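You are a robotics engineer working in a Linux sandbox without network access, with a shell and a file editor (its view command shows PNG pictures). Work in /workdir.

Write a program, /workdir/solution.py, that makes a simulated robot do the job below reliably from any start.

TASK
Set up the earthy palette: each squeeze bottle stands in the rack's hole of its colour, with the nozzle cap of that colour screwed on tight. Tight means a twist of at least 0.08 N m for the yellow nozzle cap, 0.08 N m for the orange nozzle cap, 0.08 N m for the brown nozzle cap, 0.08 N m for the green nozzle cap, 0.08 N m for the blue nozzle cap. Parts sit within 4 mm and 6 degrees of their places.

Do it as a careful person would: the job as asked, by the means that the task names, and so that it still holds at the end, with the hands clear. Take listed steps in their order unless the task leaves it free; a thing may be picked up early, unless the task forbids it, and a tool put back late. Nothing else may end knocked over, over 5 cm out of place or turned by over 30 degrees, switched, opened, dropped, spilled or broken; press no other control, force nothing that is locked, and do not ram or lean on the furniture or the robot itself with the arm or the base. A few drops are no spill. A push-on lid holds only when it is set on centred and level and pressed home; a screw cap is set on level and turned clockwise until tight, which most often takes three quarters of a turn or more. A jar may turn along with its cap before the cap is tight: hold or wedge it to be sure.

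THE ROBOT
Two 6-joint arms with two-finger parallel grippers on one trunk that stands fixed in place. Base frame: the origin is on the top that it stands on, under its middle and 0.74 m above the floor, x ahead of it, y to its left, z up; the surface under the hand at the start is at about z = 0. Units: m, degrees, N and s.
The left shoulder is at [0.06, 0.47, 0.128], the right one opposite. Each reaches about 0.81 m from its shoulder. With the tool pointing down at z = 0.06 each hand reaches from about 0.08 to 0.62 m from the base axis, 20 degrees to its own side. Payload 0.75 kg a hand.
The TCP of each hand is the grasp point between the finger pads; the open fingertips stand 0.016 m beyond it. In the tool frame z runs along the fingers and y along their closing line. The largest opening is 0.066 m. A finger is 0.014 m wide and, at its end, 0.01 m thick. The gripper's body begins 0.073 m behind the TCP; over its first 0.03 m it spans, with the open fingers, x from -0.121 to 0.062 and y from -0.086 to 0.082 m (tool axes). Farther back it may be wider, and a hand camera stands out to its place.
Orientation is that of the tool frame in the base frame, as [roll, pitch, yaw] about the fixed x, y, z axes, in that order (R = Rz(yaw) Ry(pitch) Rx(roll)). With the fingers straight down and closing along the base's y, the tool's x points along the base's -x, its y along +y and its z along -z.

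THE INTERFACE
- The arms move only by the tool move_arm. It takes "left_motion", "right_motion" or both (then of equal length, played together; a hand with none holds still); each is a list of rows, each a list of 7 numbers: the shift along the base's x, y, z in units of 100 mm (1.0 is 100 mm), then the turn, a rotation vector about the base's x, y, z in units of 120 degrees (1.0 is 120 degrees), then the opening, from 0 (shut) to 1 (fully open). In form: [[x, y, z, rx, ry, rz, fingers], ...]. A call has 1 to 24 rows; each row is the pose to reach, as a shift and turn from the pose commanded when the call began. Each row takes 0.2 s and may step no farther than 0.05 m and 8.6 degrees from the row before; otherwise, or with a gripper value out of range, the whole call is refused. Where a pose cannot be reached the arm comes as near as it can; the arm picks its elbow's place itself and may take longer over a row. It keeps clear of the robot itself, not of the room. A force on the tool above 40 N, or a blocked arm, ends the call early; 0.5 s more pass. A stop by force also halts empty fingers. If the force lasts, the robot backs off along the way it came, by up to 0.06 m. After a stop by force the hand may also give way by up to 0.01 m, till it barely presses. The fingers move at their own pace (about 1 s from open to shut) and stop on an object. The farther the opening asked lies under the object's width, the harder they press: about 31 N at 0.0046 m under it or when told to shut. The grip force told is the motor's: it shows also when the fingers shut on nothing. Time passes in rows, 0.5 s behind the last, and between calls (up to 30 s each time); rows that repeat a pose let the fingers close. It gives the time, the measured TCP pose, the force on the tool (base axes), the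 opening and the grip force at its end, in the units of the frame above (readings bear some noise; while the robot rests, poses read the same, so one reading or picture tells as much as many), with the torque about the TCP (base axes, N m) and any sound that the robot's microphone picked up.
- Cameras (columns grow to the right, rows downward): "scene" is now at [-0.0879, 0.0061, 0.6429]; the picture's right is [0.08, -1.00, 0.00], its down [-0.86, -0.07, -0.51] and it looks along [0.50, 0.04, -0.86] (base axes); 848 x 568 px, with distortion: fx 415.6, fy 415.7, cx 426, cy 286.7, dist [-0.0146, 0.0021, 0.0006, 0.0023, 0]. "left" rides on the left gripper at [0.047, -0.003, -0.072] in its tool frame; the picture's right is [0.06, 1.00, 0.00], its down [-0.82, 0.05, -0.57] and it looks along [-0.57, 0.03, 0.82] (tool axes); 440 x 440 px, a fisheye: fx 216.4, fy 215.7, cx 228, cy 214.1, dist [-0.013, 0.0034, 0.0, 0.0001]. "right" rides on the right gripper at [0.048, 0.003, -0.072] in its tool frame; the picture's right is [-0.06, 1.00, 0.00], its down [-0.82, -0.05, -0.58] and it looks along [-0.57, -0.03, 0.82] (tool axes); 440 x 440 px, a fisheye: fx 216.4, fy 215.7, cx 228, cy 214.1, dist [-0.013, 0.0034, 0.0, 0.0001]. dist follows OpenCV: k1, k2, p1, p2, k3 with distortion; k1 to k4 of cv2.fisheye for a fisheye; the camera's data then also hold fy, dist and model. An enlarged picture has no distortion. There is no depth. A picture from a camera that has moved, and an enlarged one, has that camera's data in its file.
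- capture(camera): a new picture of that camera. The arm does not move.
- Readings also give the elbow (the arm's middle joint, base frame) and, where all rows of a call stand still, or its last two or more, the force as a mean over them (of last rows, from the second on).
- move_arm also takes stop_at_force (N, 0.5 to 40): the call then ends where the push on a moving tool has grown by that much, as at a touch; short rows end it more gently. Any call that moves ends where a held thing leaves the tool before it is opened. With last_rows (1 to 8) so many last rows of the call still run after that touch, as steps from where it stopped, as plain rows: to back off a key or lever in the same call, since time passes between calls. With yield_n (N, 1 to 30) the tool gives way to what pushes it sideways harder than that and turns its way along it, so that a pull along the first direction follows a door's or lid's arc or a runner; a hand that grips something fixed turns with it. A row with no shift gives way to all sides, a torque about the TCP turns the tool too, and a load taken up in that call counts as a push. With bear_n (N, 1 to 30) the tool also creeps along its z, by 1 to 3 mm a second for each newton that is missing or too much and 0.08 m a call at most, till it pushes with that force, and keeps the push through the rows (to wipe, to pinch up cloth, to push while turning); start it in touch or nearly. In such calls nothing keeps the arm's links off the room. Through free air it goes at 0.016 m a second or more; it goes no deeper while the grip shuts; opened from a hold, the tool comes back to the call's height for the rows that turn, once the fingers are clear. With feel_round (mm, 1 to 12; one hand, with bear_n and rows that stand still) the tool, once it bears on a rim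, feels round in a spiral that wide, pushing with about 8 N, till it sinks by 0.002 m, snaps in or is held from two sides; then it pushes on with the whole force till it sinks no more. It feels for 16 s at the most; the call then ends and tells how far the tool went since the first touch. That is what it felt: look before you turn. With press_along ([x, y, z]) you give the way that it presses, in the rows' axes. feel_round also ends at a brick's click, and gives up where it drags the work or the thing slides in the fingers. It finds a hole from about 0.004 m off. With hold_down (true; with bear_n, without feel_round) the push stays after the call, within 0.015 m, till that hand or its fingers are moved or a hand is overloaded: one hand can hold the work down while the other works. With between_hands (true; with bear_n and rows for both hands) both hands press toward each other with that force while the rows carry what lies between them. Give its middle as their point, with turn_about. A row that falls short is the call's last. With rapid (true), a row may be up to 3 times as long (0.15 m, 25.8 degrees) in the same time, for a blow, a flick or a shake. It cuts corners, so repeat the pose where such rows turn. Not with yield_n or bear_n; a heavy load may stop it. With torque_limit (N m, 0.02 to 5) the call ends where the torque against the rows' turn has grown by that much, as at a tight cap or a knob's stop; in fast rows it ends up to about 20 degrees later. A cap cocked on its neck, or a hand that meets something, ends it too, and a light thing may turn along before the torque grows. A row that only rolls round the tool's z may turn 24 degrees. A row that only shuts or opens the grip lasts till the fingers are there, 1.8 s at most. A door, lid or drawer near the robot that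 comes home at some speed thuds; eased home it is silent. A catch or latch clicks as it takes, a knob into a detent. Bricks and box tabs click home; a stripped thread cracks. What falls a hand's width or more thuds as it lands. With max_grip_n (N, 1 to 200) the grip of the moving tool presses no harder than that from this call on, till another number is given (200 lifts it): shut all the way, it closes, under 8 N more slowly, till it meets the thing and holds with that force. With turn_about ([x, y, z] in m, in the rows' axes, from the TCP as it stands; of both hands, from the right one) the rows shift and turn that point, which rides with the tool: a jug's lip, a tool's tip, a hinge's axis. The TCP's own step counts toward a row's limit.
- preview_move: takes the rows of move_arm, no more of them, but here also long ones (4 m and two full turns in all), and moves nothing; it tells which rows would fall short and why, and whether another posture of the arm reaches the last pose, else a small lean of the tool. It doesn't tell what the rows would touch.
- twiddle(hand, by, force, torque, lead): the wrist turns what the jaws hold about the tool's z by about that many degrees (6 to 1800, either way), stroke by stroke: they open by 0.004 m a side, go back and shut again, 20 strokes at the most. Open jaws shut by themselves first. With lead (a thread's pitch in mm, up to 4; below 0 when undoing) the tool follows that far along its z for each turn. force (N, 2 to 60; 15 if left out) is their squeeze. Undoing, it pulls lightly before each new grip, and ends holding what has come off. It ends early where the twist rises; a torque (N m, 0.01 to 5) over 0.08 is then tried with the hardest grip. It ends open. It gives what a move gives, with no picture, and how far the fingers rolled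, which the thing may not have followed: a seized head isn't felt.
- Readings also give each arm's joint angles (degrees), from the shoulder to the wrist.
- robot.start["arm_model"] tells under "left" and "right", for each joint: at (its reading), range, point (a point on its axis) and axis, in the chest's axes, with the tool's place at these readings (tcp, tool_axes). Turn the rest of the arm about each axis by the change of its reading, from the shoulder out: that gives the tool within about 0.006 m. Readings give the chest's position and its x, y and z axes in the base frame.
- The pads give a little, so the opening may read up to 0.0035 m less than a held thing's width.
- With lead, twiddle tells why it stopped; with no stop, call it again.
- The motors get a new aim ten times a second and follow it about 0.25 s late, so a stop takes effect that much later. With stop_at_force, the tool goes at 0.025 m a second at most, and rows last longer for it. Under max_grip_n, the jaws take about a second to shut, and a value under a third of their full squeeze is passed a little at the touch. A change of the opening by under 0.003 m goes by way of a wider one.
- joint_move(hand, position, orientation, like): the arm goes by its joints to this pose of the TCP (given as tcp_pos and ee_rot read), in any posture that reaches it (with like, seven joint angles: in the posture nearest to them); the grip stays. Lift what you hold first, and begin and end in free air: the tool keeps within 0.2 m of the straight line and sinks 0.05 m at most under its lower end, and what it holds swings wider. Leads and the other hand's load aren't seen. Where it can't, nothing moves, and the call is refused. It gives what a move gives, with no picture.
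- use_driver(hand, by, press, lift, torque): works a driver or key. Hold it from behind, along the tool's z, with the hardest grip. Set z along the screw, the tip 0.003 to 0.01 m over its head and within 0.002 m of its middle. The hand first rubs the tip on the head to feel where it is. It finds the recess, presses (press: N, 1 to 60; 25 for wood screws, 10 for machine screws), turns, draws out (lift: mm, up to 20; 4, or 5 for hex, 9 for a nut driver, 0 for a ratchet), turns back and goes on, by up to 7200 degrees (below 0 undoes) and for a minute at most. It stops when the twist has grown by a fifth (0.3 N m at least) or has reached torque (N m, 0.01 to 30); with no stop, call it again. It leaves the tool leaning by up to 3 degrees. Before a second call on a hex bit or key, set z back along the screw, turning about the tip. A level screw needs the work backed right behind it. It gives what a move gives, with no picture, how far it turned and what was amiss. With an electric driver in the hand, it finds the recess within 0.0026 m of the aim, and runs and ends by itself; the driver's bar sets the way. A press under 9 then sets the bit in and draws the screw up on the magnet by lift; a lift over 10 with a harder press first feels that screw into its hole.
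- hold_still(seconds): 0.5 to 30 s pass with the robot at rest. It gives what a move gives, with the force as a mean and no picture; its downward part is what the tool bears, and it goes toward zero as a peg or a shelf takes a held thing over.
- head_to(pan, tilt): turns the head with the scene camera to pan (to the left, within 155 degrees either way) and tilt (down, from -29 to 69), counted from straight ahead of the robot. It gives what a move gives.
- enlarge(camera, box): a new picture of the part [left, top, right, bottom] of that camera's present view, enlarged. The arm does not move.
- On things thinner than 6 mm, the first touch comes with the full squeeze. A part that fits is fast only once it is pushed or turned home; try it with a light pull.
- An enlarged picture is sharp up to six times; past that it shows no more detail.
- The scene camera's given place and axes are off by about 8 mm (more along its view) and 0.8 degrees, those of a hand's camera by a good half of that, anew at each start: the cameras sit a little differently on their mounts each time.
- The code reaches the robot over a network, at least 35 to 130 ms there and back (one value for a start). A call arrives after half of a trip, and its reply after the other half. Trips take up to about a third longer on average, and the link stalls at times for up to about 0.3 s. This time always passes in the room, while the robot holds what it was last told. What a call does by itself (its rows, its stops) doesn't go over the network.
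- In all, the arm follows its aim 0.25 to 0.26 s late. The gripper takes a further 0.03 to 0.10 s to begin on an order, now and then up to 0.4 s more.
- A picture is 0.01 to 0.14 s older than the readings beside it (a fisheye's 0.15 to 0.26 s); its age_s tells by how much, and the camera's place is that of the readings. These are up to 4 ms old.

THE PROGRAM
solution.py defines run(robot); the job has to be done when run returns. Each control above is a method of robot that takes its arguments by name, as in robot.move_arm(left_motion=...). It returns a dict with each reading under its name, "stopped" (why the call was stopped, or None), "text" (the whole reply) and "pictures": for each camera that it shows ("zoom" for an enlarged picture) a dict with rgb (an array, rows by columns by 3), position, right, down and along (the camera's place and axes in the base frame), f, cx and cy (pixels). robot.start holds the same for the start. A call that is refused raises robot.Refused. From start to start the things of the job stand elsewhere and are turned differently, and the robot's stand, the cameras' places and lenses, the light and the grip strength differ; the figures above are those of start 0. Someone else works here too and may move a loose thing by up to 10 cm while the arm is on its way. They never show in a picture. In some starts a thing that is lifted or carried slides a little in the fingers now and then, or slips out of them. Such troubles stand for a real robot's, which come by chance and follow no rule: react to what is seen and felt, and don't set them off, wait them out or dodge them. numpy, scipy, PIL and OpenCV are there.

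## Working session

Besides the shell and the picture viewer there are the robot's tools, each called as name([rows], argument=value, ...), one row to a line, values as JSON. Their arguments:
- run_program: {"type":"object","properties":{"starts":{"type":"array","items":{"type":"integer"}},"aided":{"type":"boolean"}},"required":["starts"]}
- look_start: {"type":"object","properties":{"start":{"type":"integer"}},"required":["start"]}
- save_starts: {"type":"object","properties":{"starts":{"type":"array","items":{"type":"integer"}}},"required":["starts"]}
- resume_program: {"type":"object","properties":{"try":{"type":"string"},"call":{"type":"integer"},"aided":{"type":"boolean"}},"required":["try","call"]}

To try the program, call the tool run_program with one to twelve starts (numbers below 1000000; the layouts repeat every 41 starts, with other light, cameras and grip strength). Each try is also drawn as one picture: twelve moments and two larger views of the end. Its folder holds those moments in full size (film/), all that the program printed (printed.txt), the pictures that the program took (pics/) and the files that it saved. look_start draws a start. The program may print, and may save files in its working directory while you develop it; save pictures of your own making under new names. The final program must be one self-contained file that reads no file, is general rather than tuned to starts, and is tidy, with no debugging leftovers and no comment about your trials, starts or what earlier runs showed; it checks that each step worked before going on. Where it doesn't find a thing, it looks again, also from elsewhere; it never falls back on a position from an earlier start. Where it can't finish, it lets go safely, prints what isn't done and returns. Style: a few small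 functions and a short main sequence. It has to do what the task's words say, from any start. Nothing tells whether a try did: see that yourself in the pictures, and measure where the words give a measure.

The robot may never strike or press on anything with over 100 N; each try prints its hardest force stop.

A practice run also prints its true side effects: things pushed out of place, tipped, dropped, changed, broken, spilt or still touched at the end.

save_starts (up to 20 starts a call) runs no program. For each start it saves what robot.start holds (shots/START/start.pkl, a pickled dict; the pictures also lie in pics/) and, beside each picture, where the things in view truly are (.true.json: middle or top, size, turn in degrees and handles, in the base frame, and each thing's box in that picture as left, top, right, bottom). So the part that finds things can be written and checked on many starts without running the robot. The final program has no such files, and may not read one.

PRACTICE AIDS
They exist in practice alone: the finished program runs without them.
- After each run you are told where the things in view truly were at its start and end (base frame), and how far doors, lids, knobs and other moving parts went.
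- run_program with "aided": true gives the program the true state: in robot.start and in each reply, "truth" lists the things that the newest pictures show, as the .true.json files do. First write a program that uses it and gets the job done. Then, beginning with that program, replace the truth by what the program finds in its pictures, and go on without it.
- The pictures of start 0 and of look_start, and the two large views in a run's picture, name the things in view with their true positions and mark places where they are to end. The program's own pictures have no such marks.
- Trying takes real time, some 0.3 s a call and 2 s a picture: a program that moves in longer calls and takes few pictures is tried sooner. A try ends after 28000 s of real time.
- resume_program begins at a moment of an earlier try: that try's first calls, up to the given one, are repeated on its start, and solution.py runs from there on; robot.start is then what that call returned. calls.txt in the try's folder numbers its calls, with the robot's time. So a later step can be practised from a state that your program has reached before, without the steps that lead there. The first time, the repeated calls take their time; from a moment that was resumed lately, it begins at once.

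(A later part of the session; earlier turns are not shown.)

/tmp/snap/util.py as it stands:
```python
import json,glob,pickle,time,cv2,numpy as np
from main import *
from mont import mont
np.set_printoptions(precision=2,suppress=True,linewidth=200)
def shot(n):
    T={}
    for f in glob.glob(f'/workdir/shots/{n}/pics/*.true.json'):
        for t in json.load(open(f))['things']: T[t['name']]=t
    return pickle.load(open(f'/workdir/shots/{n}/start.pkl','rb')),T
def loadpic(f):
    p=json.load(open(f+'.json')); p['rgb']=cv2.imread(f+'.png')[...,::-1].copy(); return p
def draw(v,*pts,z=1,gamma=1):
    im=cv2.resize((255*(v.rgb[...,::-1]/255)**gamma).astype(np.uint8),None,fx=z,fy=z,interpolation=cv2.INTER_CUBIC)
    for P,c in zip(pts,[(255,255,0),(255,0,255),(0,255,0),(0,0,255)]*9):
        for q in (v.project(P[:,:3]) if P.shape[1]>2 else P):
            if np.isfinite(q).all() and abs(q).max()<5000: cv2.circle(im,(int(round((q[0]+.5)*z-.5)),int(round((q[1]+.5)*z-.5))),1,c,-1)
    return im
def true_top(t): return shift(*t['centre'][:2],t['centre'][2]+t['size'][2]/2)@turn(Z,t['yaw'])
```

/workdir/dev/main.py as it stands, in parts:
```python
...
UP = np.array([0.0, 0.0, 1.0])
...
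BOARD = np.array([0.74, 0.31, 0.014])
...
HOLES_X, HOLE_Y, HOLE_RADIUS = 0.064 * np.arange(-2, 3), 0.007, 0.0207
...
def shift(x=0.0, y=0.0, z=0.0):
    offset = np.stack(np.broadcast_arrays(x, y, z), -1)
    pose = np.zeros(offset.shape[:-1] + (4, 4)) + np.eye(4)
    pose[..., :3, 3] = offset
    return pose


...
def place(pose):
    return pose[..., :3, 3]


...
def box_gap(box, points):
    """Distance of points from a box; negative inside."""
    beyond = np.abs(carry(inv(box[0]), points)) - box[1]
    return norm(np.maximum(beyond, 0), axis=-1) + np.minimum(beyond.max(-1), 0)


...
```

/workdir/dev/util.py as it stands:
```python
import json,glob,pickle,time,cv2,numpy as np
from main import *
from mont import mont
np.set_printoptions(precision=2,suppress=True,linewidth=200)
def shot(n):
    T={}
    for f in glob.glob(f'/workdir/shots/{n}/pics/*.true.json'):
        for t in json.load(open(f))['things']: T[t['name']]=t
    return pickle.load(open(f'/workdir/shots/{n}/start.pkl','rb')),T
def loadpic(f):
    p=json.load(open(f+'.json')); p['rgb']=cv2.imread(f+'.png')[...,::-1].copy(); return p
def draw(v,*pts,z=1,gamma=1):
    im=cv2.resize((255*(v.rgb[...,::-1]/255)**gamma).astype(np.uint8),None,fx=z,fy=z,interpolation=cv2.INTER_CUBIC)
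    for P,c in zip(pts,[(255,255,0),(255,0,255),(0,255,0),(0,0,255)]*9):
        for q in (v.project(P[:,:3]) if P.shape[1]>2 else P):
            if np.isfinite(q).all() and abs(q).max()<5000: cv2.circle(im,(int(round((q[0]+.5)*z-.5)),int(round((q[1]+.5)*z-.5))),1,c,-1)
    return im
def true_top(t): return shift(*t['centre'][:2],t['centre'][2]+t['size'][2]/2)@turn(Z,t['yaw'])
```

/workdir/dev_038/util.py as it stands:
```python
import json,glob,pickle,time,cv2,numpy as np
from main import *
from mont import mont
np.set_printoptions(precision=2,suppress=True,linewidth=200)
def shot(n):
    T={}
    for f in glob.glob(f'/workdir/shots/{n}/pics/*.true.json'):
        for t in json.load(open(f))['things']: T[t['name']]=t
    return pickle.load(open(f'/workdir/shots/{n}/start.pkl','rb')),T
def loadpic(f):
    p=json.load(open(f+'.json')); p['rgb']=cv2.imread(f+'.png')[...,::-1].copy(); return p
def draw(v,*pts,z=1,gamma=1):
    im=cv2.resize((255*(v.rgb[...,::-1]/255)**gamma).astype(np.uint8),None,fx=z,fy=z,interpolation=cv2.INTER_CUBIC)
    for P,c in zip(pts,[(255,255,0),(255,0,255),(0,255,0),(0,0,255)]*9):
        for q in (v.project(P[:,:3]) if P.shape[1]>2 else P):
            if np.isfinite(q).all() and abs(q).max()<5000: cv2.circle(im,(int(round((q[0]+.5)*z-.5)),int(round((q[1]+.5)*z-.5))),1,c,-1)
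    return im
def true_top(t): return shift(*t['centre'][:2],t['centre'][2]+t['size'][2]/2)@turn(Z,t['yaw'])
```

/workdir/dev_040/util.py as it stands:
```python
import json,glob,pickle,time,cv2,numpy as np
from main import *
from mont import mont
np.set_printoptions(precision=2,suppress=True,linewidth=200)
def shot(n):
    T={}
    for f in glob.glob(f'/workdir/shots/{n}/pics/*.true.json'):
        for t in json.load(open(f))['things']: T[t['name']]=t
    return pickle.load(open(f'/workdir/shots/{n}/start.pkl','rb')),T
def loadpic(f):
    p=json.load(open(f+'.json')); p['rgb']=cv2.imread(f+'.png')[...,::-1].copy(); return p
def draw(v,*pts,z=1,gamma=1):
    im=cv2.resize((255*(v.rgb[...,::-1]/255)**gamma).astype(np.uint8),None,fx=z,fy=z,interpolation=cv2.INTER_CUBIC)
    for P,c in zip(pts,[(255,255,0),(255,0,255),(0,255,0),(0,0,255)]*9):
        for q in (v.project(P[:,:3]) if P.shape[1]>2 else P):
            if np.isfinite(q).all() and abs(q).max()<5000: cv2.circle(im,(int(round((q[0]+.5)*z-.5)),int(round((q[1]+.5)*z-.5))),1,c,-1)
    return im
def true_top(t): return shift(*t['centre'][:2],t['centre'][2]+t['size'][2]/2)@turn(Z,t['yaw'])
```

```bash
cd /workdir/dev; python - <<'EOF'
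from util import *
for n in range(41):
    st,T=shot(n); r=true_top(T['paint bottle rack'])
    if 'bottle work board' not in T: print(n,'no board'); continue
    b=true_top(T['bottle work board'])
    g=box_gap((b,BOARD/2+UP),place(r@shift(HOLES_X,HOLE_Y)))*1000; c=box_gap((b,BOARD/2+UP),place(r)[None])[0]*1000
    if g.max()>-15: print(n,'centre %.0f'%c,g.round())
EOF
cd ../runs; for d in 047_start494 $(ls -d 0[34]*_start* | awk -F start '$2%41==2' | head -4); do echo $d; sed -n '/TIGHTEN blC/,/TIGHT blC/p' $d/log.txt | cut -c1-120; done
```

```text
2 centre -59 [-124. -122.  -58.    5.   69.]
8 centre -91 [   3.  -42.  -86. -130. -135.]
16 centre -29 [  6.  -8. -22. -37. -51.]
19 centre -84 [  44.  -20.  -84. -148.  -98.]
20 no board
30 centre -30 [  67.   21.  -25.  -71. -117.]
34 centre -87 [-125. -134.  -83.  -32.   19.]
38 centre -2 [ 124.   60.   -3.  -66. -130.]
047_start494
 886 TIGHTEN blC rel 111.0
 891    in place blC 0.70 v072
 901     spin 320 tz 0.03 [-1.3, -0.4, 12.1] [0.112, 0.144, 0.133] 69.0
 913     spin 320 tz -0.00 [1.2, -4.6, 15.5] [0.115, 0.143, 0.132] 29.0
 923     spin 60 tz 0.06 [-2.6, -3.2, 17.3] [0.111, 0.142, 0.128] 89.0
 924     spin 20 tz 0.17 [-1.8, -2.2, 16.2] [0.111, 0.142, 0.127] 101.0
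 925     spin 20 tz 0.22 [-2.2, -1.7, 16.7] [0.111, 0.142, 0.126] 103.0
 929 TIGHT blC rel 104.0
037_start2
 565 TIGHTEN blC rel 221.0
 570    in place blC True v044
 579     spin 320 tz -0.01 [-2.4, -0.7, 11.8] [0.115, 0.142, 0.135] 176.0
 593     spin 320 tz 0.00 [-1.0, -4.2, 15.6] [0.113, 0.144, 0.131] 134.0
 606     spin 60 tz 0.10 [-2.4, -0.3, 13.8] [0.114, 0.143, 0.127] 192.0
 608     spin 20 tz 0.14 [-3.9, -1.4, 14.9] [0.114, 0.142, 0.127] 211.0
 608     spin 20 tz 0.28 [-2.8, -0.7, 14.5] [0.113, 0.141, 0.127] 220.0
 613 TIGHT blC rel 220.0
040_start43
 838 TIGHTEN blC rel 262.0
 843    in place blC 0.73 v066
 853     spin 320 tz -0.01 [-0.4, -2.3, 13.2] [0.115, 0.143, 0.135] 218.0
 866     spin 320 tz 0.05 [0.7, -5.0, 14.8] [0.113, 0.145, 0.132] 176.0
 877     spin 60 tz 0.05 [-0.5, -4.9, 17.1] [0.114, 0.146, 0.128] 232.0
 878     spin 20 tz 0.09 [-3.5, 1.7, 11.3] [0.112, 0.145, 0.127] 247.0
 879     spin 20 tz 0.09 [-2.2, -6.4, 15.1] [0.112, 0.145, 0.127] 254.0
 880     spin 20 tz 0.15 [-2.1, -3.7, 14.2] [0.112, 0.145, 0.127] 255.0
 880     spin 20 tz 0.17 [-3.1, -1.6, 11.9] [0.112, 0.145, 0.127] 257.0
 881     spin 20 tz 0.17 [-1.7, -0.7, 12.4] [0.112, 0.146, 0.126] 262.0
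 885 TIGHT blC rel 262.0
044_start412
 857 TIGHTEN blC rel 191.0
 862    in place blC 0.59 v066
 872     spin 320 tz 0.04 [0.1, -0.7, 13.2] [0.115, 0.143, 0.134] 149.0
 886     spin 320 tz 0.09 [-1.2, -2.6, 14.8] [0.114, 0.143, 0.132] 108.0
 898     spin 60 tz 0.06 [-3.0, -0.7, 15.0] [0.115, 0.144, 0.129] 164.0
 899     spin 20 tz 0.14 [-1.5, -4.5, 13.1] [0.115, 0.144, 0.129] 175.0
 900     spin 20 tz 0.11 [-1.8, -2.2, 13.7] [0.115, 0.144, 0.129] 180.0
 901     spin 20 tz 0.16 [-1.2, -3.9, 12.9] [0.115, 0.144, 0.129] 182.0
 902     spin 20 tz 0.15 [-1.6, -2.9, 12.7] [0.115, 0.144, 0.129] 183.0
 902     spin 20 tz 0.13 [-3.3, 1.9, 10.9] [0.115, 0.144, 0.129] 186.0
 906 TIGHT blC rel 185.0
045_start2
```

```bash
cd /workdir; ls dev | head -80; wc -l dev/p?.py
```

```text
__pycache__
an1.py
an2.py
an3.py
an4.py
an5.py
an6.py
bench.py
build.py
c131.pkl
cal13.pkl
cal15.pkl
cols.pkl
dbg.py
e1.py
e10.py
e11.py
e12.py
e13.py
e14.py
e15.py
e16.py
e2.py
e3.py
e4.py
e5.py
e6.py
e7.py
e8.py
e9.py
ed.py
exp1.py
fake.py
fitdims.py
furn.pkl
h42.pkl
h44.pkl
h45.pkl
harness.py
kin.py
lying.txt
main.py
main_old.py
mo.py
mo2.py
mo3.py
mont.py
moves_all.pkl
p1.py
p2.py
p3.py
p4.py
p5.py
p6.py
p7.py
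p8.py
p9.py
prof.py
reach.py
s1.out
s2.out
selfc.pkl
sn.py
sv.py
sv2.py
sv3.py
sv4.py
sv5.py
t1.py
t10.py
t11.py
t12.py
t13.py
t14.py
t15.py
t16.py
t17.py
t18.py
t19.py
t2.py
  202 dev/p1.py
  182 dev/p2.py
   91 dev/p3.py
  189 dev/p4.py
  200 dev/p5.py
  134 dev/p6.py
  201 dev/p7.py
  230 dev/p8.py
   89 dev/p9.py
 1518 total
```

```bash
cd /workdir/dev; cat p1.py p2.py p3.py
```

```text
"""Set up the earthy palette: every bottle into its hole, then every cap screwed on tight.

Lengths are in metres, angles in degrees. A pose is a 4x4 matrix in the base frame; most
functions take stacks of them. A bottle's or cap's pose has its origin at the foot, z along the axis.
"""
import time
from collections import namedtuple
from contextlib import suppress
from functools import cached_property
from itertools import cycle

import cv2
import numpy as np
from numpy.linalg import inv, norm
from scipy.optimize import least_squares, linear_sum_assignment
from scipy.spatial.distance import cdist
from scipy.spatial.transform import Rotation

X, Y, Z = range(3)
UP = np.array([0.0, 0.0, 1.0])

COLOURS = ("yellow", "orange", "brown", "green", "blue")

# profile: corners as (height, radius); bore: the rim of the opening; painted: how many corners bear the colour;
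# pinch: the height at which it is held; overlap: how far it slips into or over its place;
# rests: the leans at which it stays put, the steadiest last.
Shape = namedtuple("Shape", "name profile bore painted radius length pinch overlap rests")
BOTTLE = Shape("bottle", ((0, 0.017), (0.0025, 0.0199), (0.0733, 0.0199), (0.0869, 0.0102), (0.1021, 0.0102)),
               (0.1021, 0.0085), 4, 0.02, 0.102, 0.056, 0.026, (0, 90))
CAP = Shape("cap", ((0, 0.0142), (0.016, 0.0142), (0.017, 0.0126), (0.017, 0.007), (0.0455, 0.0018)),
            (0, 0.011), 5, 0.014, 0.046, 0.012, 0.008, (0, 90, 113))
Thing = namedtuple("Thing", "colour shape")

TABLE = np.array([1.25, 0.7])  # it has walls behind it and on its right
BOARD = np.array([0.74, 0.31, 0.014])
RACK = np.array([0.33, 0.082, 0.034])
LEAFLET, LEAFLET_LEAN = np.array([0.42, 0.3]), 28
HOLES_X, HOLE_Y, HOLE_RADIUS = 0.064 * np.arange(-2, 3), 0.007, 0.0207
LABEL, LABEL_Y = np.array([0.046, 0.018]), -0.029


class Setback(Exception):
    """A step did not work out; the scene has to be looked at anew."""


# ---------------------------------------------------------------- geometry

def shift(x=0.0, y=0.0, z=0.0):
    offset = np.stack(np.broadcast_arrays(x, y, z), -1)
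    pose = np.zeros(offset.shape[:-1] + (4, 4)) + np.eye(4)
    pose[..., :3, 3] = offset
    return pose


def turn(axis, angle):
    i, j, angle = (axis + 1) % 3, (axis + 2) % 3, np.radians(angle)
    pose = np.zeros(angle.shape + (4, 4)) + np.eye(4)
    pose[..., i, i] = pose[..., j, j] = np.cos(angle)
    pose[..., j, i], pose[..., i, j] = np.sin(angle), -np.sin(angle)
    return pose


def nudge(step):
    """The pose made of a shift and a rotation vector."""
    pose = shift(*step[:3])
    pose[:3, :3] = Rotation.from_rotvec(step[3:], degrees=True).as_matrix()
    return pose


def step_between(start, end):
    """Shift and rotation vector, in base axes, that lead from one pose to another."""
    rotation = Rotation.from_matrix(end[..., :3, :3] @ start[..., :3, :3].swapaxes(-1, -2))
    return np.concatenate([place(end) - place(start), rotation.as_rotvec(degrees=True)], -1)


def place(pose):
    return pose[..., :3, 3]


def carry(pose, points):
    return points @ pose[..., :3, :3].swapaxes(-1, -2) + pose[..., None, :3, 3]


def unit(vectors):
    return vectors / (norm(vectors, axis=-1, keepdims=True) + 1e-12)


def heading(vector):
    return np.degrees(np.arctan2(vector[..., 1], vector[..., 0]))


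def tilt_of(pose):
    return np.degrees(np.arccos(np.clip(pose[..., 2, 2], -1, 1)))


def grid(*ranges):
    """Every combination of the values, as one flat array for each range."""
    return [values.ravel() for values in np.meshgrid(*ranges, indexing="ij")]


# ---------------------------------------------------------------- kinematics

SIDES = {"left": 1, "right": -1}
UPPER_ARM, FOREARM, HAND, PINCH, REACH = np.array([0.06, 0.0, 0.3]), 0.3, 0.1997, 0.008, 0.596
# Joints: waist, shoulder, elbow, forearm roll, wrist pitch, wrist twist.
LIMITS = np.array([[-130, -70, 31, -140, 15, -168], [130, 65, 170, 140, 120, 168]])


def shoulder_of(side):
    return np.array([0.06, 0.47 * SIDES[side], 0.128])


def links(side, joints):
    """Poses of the upper arm, the forearm and the tool."""
    waist, shoulder, elbow, roll, pitch, twist = np.moveaxis(joints, -1, 0)
    upper = shift(*shoulder_of(side)) @ turn(Z, waist) @ turn(Y, shoulder)
    fore = upper @ shift(*UPPER_ARM) @ turn(Y, elbow - 90)
    wrist = fore @ shift(FOREARM) @ turn(X, roll) @ turn(Y, pitch) @ turn(X, twist)
    return upper, fore, wrist @ turn(Y, 90) @ shift(z=HAND)


def tool_at(side, joints):
    return links(side, joints)[2]


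def joints_for(side, tool):
    """Joint angles for a tool pose; NaN where it is out of reach."""
    wrist = place(tool @ shift(z=-HAND)) - shoulder_of(side)
    reach, upper, kink = norm(wrist, axis=-1), norm(UPPER_ARM), np.arctan2(UPPER_ARM[0], UPPER_ARM[2])
    with np.errstate(invalid="ignore"):
        opening = np.arccos((upper ** 2 + reach ** 2 - FOREARM ** 2) / (2 * upper * reach))
        shoulder = np.degrees(np.arccos(wrist[..., 2] / reach) - opening - kink)
        elbow = np.degrees(np.arccos((reach ** 2 - upper ** 2 - FOREARM ** 2) / (2 * upper * FOREARM)) + kink)
        rest = turn(Y, 90 - shoulder - elbow) @ turn(Z, -heading(wrist)) @ tool @ turn(Y, -90)
        hand = np.degrees([np.arctan2(rest[..., 1, 0], -rest[..., 2, 0]), np.arccos(rest[..., 0, 0]),
                           np.arctan2(rest[..., 0, 1], rest[..., 0, 2])])
    return np.stack([heading(wrist), shoulder, elbow, *hand], -1)


def friction(side, joints):
    """How far each joint trails its command; the shoulder's share grows with the lever of the arm's weight."""
    lever = norm((place(tool_at(side, joints) @ shift(z=-0.1)) - shoulder_of(side))[:2])
    return np.array([0.13, 0.3 + 1.8 * lever, 0.43, 0.16, 0.22, 0.17])


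def allowed(joints):
    return ((joints >= LIMITS[0]) & (joints <= LIMITS[1])).all(-1)


def within_reach(side, tool):
    """The pose leaned about the TCP, if need be, until the arm reaches it."""
    out, back = place(tool) - shoulder_of(side), -tool[..., :3, 2]
    far, axis = norm(out, axis=-1), unit(np.cross(out, back))
    least = np.arccos(np.clip((REACH ** 2 - far ** 2 - HAND ** 2) / (2 * far * HAND), -1, 1))
    given = np.arccos(np.clip((unit(out) * back).sum(-1), -1, 1))
    lean = Rotation.from_rotvec((axis * np.maximum(least - given, 0)[..., None]).reshape(-1, 3)).as_matrix()
    leaned = tool.copy()
    leaned[..., :3, :3] = lean.reshape(far.shape + (3, 3)) @ tool[..., :3, :3]
    return leaned


def hand_pose(point, yaw, tilt=0.0):
    """The tool pinching at a point with its closing line level, leaning about that line."""
    return shift(*np.moveaxis(point, -1, 0)) @ turn(Z, yaw) @ turn(Y, np.add(tilt, 180)) @ shift(z=-PINCH)


def above(tool, height):
    """The tool drawn back upwards, square to its closing line."""
    way = unit(UP - tool[..., 2:3, 1] * tool[..., :3, 1]) * np.expand_dims(height, -1)
    return shift(*np.moveaxis(way, -1, 0)) @ tool


def hand_balls(width):
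    """The hand as balls (x, y, z, radius) in the tool frame."""
    balls = [(-0.088, 0, -0.113, 0.038), (-0.05, 0, -0.125, 0.025), (0.05, 0, -0.081, 0.018),
             (0, 0, -0.145, 0.04), (0, 0, -0.2, 0.045)]
    balls += [(x, y, -0.092, 0.026) for x in (-0.018, 0.012) for y in np.linspace(-0.064, 0.064, 5)]
    for z, half, radius in ((14, 7, 2), (9, 9, 3), (2, 12, 4.5), (-8, 15, 7), (-22, 20, 10), (-40, 26, 13), (-58, 30, 14)):
        balls += [(x * (half - radius) / 1000, y * (width / 2 + radius / 1000), z / 1000, radius / 1000)
                  for x in (-1, 1) for y in (-1, 1)]
    return np.array(balls)


def thing_balls(shape):
    heights = np.arange(0.7 * shape.radius, shape.length, 0.009)
    return np.c_[np.outer(heights, UP), np.interp(heights, *np.transpose(shape.profile))]


def moved_balls(pose, balls):
    centres = carry(pose, balls[:, :3])
    return np.concatenate([centres, np.broadcast_to(balls[:, 3:], centres.shape[:-1] + (1,))], -1)


FINGERS = slice(15, None)
UPPER_BALLS = np.array([(0, 0, z, 0.04) for z in (0.18, 0.24, 0.3)] + [(*UPPER_ARM, 0.06)])
FORE_BALLS = np.array([(x, 0, 0, 0.05) for x in np.arange(0.05, FOREARM, 0.05)])


def arm_balls(side, joints, hand):
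    return np.concatenate([moved_balls(*pair) for pair in zip(links(side, joints), (UPPER_BALLS, FORE_BALLS, hand))], -2)


# ---------------------------------------------------------------- pictures and edges

# Log ratios (red to green, green to blue), against grey: the five COLOURS, then grey things and wood.
TINTS = (((0.19, 0.7), (0.22, 1.0), (0.27, 1.4)), ((0.52, 0.5), (0.62, 0.75), (0.72, 1.15)),
         ((0.22, 0.08), (0.33, 0.22), (0.38, 0.42)), ((-0.2, 0.4), (-0.42, 0.62)), ((-0.12, -0.3), (-0.33, -0.52)),
         ((0, 0), (0.05, 0.1)), ((0.13, 0.28), (0.17, 0.4)))
GREY, WOOD = 5, 6


def tint_gaps(rgb, grey):
    """How far colours lie from each entry of TINTS."""
    tones = np.log(rgb * grey.mean() / grey + 6)
    warm, sallow = tones[..., 0] - tones[..., 1], tones[..., 1] - tones[..., 2]
    return np.array([np.min([4 * (warm - u) ** 2 + (sallow - v) ** 2 for u, v in tints], 0) for tints in TINTS])


class View:
    """A picture together with the pose and lens of its camera."""

    def __init__(self, picture, grey=(1, 1, 1)):
        self.rgb, self.grey = np.asarray(picture["rgb"], np.float32), np.float32(grey)
        self.tones, self.light = np.log(self.rgb + 10), (self.rgb / 255) ** 2.2  # blur is even only in the light itself
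        self.pose = shift(*picture["position"])
        self.pose[:3, :3] = Rotation.from_matrix(np.array([picture[k] for k in ("right", "down", "along")]).T).as_matrix()
        self.focal = np.array([picture["f"], picture.get("fy", picture["f"])])
        self.centre = np.array([picture["cx"], picture["cy"]])
        self.size = np.array(self.rgb.shape[1::-1])
        self.fisheye, self.lens = picture.get("model") == "fisheye", picture.get("dist", np.zeros(4))
        self.given, self.reading = self.pose, None
        self.in_front = self.blockers = np.zeros((0, 4))  # balls that hide what is behind them

    def project(self, points, pose=None):
        local = carry(inv(self.pose if pose is None else pose), points)
        flat = local[..., :2] / np.maximum(local[..., 2:], 1e-3)
        square = (flat ** 2).sum(-1, keepdims=True)
        if self.fisheye:
            angle = np.arctan(np.sqrt(square))
            flat = unit(flat) * angle * np.polyval([*self.lens[::-1], 1], angle ** 2)
        else:
            skew = np.array([self.lens[3], self.lens[2]])
            flat = flat * (np.polyval([self.lens[1], self.lens[0], 1], square) + 2 * (flat @ skew)[..., None]) + square * skew
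        return flat * self.focal + self.centre

    @cached_property
    def paints(self):
        """For each pixel, the index in TINTS of the nearest colour."""
        return tint_gaps(cv2.GaussianBlur(self.rgb, None, 0.6), self.grey).argmin(0).astype(np.uint8)

    def shows(self, index):
        return (self.paints == index).astype(np.float32)

    def erase(self, points):
        """Take no notice of the colours within the hull of some points."""
        points = points[unit(points - place(self.pose)) @ self.pose[:3, 2] > 0.3]
        if len(points):
            cv2.fillConvexPoly(self.paints, cv2.convexHull(np.int32(self.project(points).round())), len(TINTS))

    def block(self, balls):
        """Reckon with these balls besides those that are always in front."""
        self.blockers = np.vstack([self.in_front, balls])

    def sees(self, points):
        """Whether points lie in the picture and behind none of the blocking balls."""
        pixels, rays, balls = self.project(points), points - place(self.pose), self.blockers[:, :3] - place(self.pose)
        along = np.clip(unit(rays) @ balls.T, 0, norm(rays, axis=1)[:, None])
        hidden = norm(along[..., None] * unit(rays)[:, None] - balls, axis=-1) < self.blockers[:, 3] + 0.003
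        lit = not self.fisheye or norm(pixels - self.centre, axis=1) < 0.48 * self.size[0]
        return ((pixels > 4) & (pixels < self.size - 5)).all(1) & ~hidden.any(1) & lit


def sample(image, pixels):
    """Image values at a 2-D array of pixel positions."""
    return cv2.remap(image, pixels.astype(np.float32), None, cv2.INTER_LINEAR, borderMode=cv2.BORDER_REPLICATE)


def find_edges(view, image, outline, reach):
    """The strongest edge across each outline point: its pixel, its normal and whether there is one."""
    pixels = view.project(outline[:, :3])
    along = unit(view.project(outline[:, :3] + 1e-4 * outline[:, 3:]) - pixels)
    across, steps = along[:, ::-1] * [1, -1], np.arange(-reach - 1.5, reach + 1.6, 0.5)
    lines = pixels[:, None] + steps[:, None] * across[:, None]
    profile = sum(sample(image, lines + side * along[:, None]) for side in (-1, 0, 1)) / 3
    slope, steps = norm((profile[:, 4:] - profile[:, :-4]) / (profile.mean(1, keepdims=True) + 0.008), axis=-1), steps[2:-2]
    best = np.clip((slope * np.exp(-0.5 * (steps / reach) ** 2)).argmax(1), 1, len(steps) - 2)
    before, peak, after = (slope[np.arange(len(best)), best + k] for k in (-1, 0, 1))
    offset = steps[best] + 0.5 * np.clip((before - after) / (2 * (before - 2 * peak + after) - 1e-6), -1, 1)
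    return pixels + offset[:, None] * across, across, (peak > 0.17) & (peak >= before) & (peak >= after)


Fit = namedtuple("Fit", "pose share weight")


def best_of(fits):
    return max(fits, key=lambda fit: fit.share)


def moved_outline(pose, outline):
    return np.c_[carry(pose, outline[:, :3]), outline[:, 3:] @ pose[:3, :3].T]


def fit_outline(view, outline, pose, spread, reaches, axes=None, image=None):
    """Move a pose until its outline lies on the picture's edges, searching ever fewer pixels to each side.

    The outline holds points and tangents in the thing's own frame, or is a function of the eye's place that gives them.
    spread is how far the pose may be off, along and about the axes. The fit's share is the part of the outline
    that is matched; its weight is the inverse of the doubt that is left.
    """
    axes = pose if axes is None else axes
    start, step = inv(axes) @ pose, np.zeros(6)
    for reach in reaches:
        shown = outline(place(inv(pose) @ view.pose)) if callable(outline) else outline
        shown = shown[view.sees(carry(pose, shown[:, :3]))]
        if len(shown) < 20:
            return Fit(pose, 0.0, np.zeros((6, 6)))
        pixels, normals, found = find_edges(view, view.light if image is None else image, moved_outline(pose, shown), reach)

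        def misses(trial):
            points = carry(axes @ nudge(trial * spread) @ start, shown[:, :3])
            return ((view.project(points) - pixels) * normals).sum(1)[found]

        scale = max(reach / 4, 0.5)
        result = least_squares(lambda trial: np.r_[np.arcsinh(3 * misses(trial) / scale) / 3, trial], step, max_nfev=15)
        step, pose = result.x, axes @ nudge(result.x * spread) @ start
    return Fit(pose, (np.abs(misses(step)) < reach / 2).sum() / len(shown), np.linalg.qr(result.jac)[1] / spread)


def rectangle(width, depth, x=0.0, y=0.0, pitch=0.008):
    """Points and tangents round a rectangle."""
    along, across = (np.arange(pitch / 2, length, pitch) - length / 2 for length in (width, depth))
    rows = [(x + t, y + side * depth / 2, 0, 1, 0, 0) for side in (-1, 1) for t in along]
    rows += [(x + side * width / 2, y + t, 0, 0, 1, 0) for side in (-1, 1) for t in across]
    return np.array(rows)


def circle(radius, x=0.0, y=0.0, z=0.0, count=24):
    angle = np.arange(count) * 2 * np.pi / count
    cos, sin = np.cos(angle), np.sin(angle)
    return np.c_[x + radius * cos, y + radius * sin, z + 0 * cos, -sin, cos, 0 * cos]


RACK_OUTLINE = np.vstack([rectangle(*RACK[:2])] + [circle(HOLE_RADIUS, x, HOLE_Y) for x in HOLES_X]
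                         + [rectangle(*LABEL, x, LABEL_Y, 0.006) for x in HOLES_X])
TABLE_OUTLINE = np.array([row for row in rectangle(*TABLE, y=-TABLE[1] / 2) if row[1] > -0.6])
BOARD_OUTLINE = rectangle(*BOARD[:2], pitch=0.01)
LEAFLET_OUTLINE = rectangle(*LEAFLET, y=LEAFLET[1] / 2)


def flatten(view, image, plane, half, cell):
    """The image as it lies on a plane, in a square about the plane's origin."""
    ticks = cell * np.arange(-round(half / cell), round(half / cell) + 1)
    x, y = np.meshgrid(ticks, ticks)
    return sample(image, view.project(carry(plane, np.stack([x, y, 0 * x], -1))))


def edge_field(image):
    """The direction of the edges at each pixel, as cosine and sine of twice its angle; zero where there are none."""
    down, right = np.gradient(cv2.GaussianBlur(image, None, 0.7), axis=(0, 1))
    doubled = ((right + 1j * down) ** 2).sum(-1) / ((right ** 2 + down ** 2).sum(-1) + 0.004)
    return cv2.GaussianBlur(np.dstack([doubled.real, doubled.imag]).astype(np.float32), None, 0.8)


def search_plane(view, outline, plane, reach, yaws, cell=0.003):
    """The pose within a plane at which a flat outline lies best along the picture's edges."""
    half = round(norm(outline[:, :2], axis=1).max() / cell) + 1
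    field = edge_field(flatten(view, view.tones, plane, reach + half * cell, cell))
    results = []
    for yaw in yaws:
        spots = np.round(carry(turn(Z, yaw), outline[:, :3]) / cell).astype(int) + half
        angles = 2 * np.radians(heading(outline[:, 3:]) + yaw + 90)
        template = np.zeros((2 * half + 1, 2 * half + 1, 2), np.float32)
        template[spots[:, 1], spots[:, 0]] = np.c_[np.cos(angles), np.sin(angles)]
        scores = cv2.matchTemplate(field, template, cv2.TM_CCORR)
        _, score, _, spot = cv2.minMaxLoc(scores)
        results.append((score, yaw, *((np.array(spot) - len(scores) // 2) * cell)))
    _, yaw, x, y = max(results)
    return plane @ shift(x, y) @ turn(Z, yaw)


FREE = np.array([0.02, 0.02, 0.02, 4, 4, 4])
FLAT = np.array([0.02, 0.02, 1e-5, 1e-3, 1e-3, 4])


# ---------------------------------------------------------------- bottles and caps in pictures

def round_outline(shape, eye):
    """The rims and flanks of a bottle or cap that show as edges from a point of view."""
    heights, radii = np.transpose([(0, 0), *shape.profile, (shape.profile[-1][0], 0)])
    rise, flare = np.diff(heights), np.diff(radii)
    rows = [circle(shape.bore[1], z=shape.bore[0], count=40)] if abs(eye[2] - shape.bore[0]) > 0.4 * norm(eye[:2]) else []
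    for corner in range(1, len(radii) - 1):
        rim = circle(radii[corner], z=heights[corner], count=int(4000 * radii[corner]))
        below, above = (rise[face] * (unit(rim[:, :2]) @ eye[:2] - radii[face]) > flare[face] * (eye[2] - heights[face])
                        for face in (corner - 1, corner))
        rows.append(rim[(below != above) | (below & (corner == shape.painted < len(shape.profile)))])
    for face in np.flatnonzero(rise):
        cos = (radii[face] + flare[face] / rise[face] * (eye[2] - heights[face])) / norm(eye[:2])
        for angle in np.radians(heading(eye)) + np.arccos(cos) * np.array([-1, 1]) if abs(cos) < 1 else ():
            start = np.array([radii[face] * np.cos(angle), radii[face] * np.sin(angle), heights[face]])
            line = np.array([flare[face] * np.cos(angle), flare[face] * np.sin(angle), rise[face]])
            parts = np.linspace(0, 1, int(norm(np.cross(line, unit(eye - start))) / 0.0015) + 2)[1:-1, None]
            rows.append(np.c_[start + parts * line, unit(line) + 0 * parts])
    rows = np.vstack(rows)
    rays = rows[:, None, :3] + np.arange(0.002, 0.1, 0.002)[:, None] * unit(eye - rows[:, None, :3])
    inside = norm(rays[..., :2], axis=-1) < np.interp(rays[..., 2], heights[1:-1], radii[1:-1], 0, 0) - 0.0002
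    return rows[~inside.any(1)]


def resting(shape, point, yaw, lean):
    """The pose of a thing that leans towards a heading and touches the level of a point with its middle above it."""
    heights, radii = np.transpose(shape.profile)
    angle = np.radians(lean)[..., None]
    height = (radii * np.abs(np.sin(angle)) - (heights - shape.length / 2) * np.cos(angle)).max(-1)
    return shift(*np.moveaxis(point, -1, 0)) @ shift(z=height) @ turn(Z, yaw) @ turn(Y, lean) @ shift(z=-shape.length / 2)


def middle_of(shape, pose):
    return place(pose @ shift(z=shape.length / 2))


def silhouette(shape, rings, tilt, size):
    """What to expect at each pixel: the colour, no background (less so on faces seen at a glance, which mirror), edges."""
    mask, (rise, flare) = np.zeros((size, size, 3), np.float32), np.diff(shape.profile, axis=0).T
    facing = np.maximum(np.cos(np.arctan2(rise, -flare) - np.radians(tilt)), 0.4)
    for face in range(len(rise))[::1 if tilt < 90 else -1]:
        weights = (1, 1, -0.7 * facing[face] ** 2) if face + 1 < shape.painted else (0, 1, 0)
        cv2.fillConvexPoly(mask, cv2.convexHull(np.vstack(rings[face:face + 2])), weights, shift=4)
    if tilt < 35:
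        cv2.fillConvexPoly(mask, rings[-1], (1, 1, 0), shift=4)
    return np.dstack([mask[..., 0], mask[..., 2], edge_field(mask[..., :2])])


def match_colour(view, thing, poses, reach, cell=0.001):
    """Slide the silhouette of each pose across the line of sight to where it suits the picture best.

    Gives, best first, (merit, share of the silhouette that has the colour, pose moved there).
    """
    shape, middle = thing.shape, middle_of(thing.shape, poses[0])
    ray = place(view.pose) - middle
    plane = shift(*middle) @ turn(Z, heading(ray)) @ turn(Y, np.degrees(np.arccos(unit(ray)[2])))
    rims = np.array([circle(radius, z=height)[:, :3] for height, radius in (*shape.profile, shape.bore)])
    rims = carry((inv(plane) @ poses)[:, None], rims)
    rims = rims[..., :2] / np.maximum(1 - rims[..., 2:] / norm(ray), 0.3) / cell
    half, results = int(np.abs(rims).max()) + 3, []
    colour, background, tones = (flatten(view, image, plane, reach + half * cell, cell) for image in
                                 (view.shows(COLOURS.index(thing.colour)), view.shows(GREY) + view.shows(WOOD), view.tones))
    flat = np.dstack([colour, background, edge_field(tones)])
    for pose, rings in zip(poses, np.int32((rims + half) * 16)):
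        template = silhouette(shape, rings, tilt_of(inv(plane) @ pose), 2 * half + 1)
        _, merit, _, (x, y) = cv2.minMaxLoc(cv2.matchTemplate(flat, template, cv2.TM_CCORR))
        share = (flat[y:y + len(template), x:x + len(template)] * template)[..., :2].sum() / template[..., 0].sum()
        results.append((merit, share, shift(*plane[:3, :2] @ (np.array([x, y]) + half - len(flat) // 2) * cell) @ pose))
    return sorted(results, key=lambda result: -result[0])


def fit_thing(view, thing, pose, spread, axes=np.eye(4)):
    """Refine the pose of a bottle or cap on its edges; spread is given along and about the axes, at its middle."""
    middle = middle_of(thing.shape, pose)
    millimetre = norm(view.project(middle + np.eye(3) / 1000) - view.project(middle[None])) / np.sqrt(2)
    paint = cv2.GaussianBlur(view.shows(COLOURS.index(thing.colour)), None, 0.8)
    axes = shift(*(middle - place(axes))) @ axes
    for image, reaches in ((np.dstack([view.light, paint + 0.1]), (3, 2)), (view.light, (1.2, 0.8))):
        fit = fit_outline(view, lambda eye: round_outline(thing.shape, eye), pose, np.array(spread),
                          [max(reach * millimetre, 2) for reach in reaches], axes, image)
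        pose = fit.pose
    return fit


def slid_to_height(shape, pose, eye, height):
    """The pose moved along the line of sight until its middle is at a height."""
    ray = middle_of(shape, pose) - eye
    return shift(*(ray * ((height - eye[2]) / ray[2] - 1))) @ pose
```

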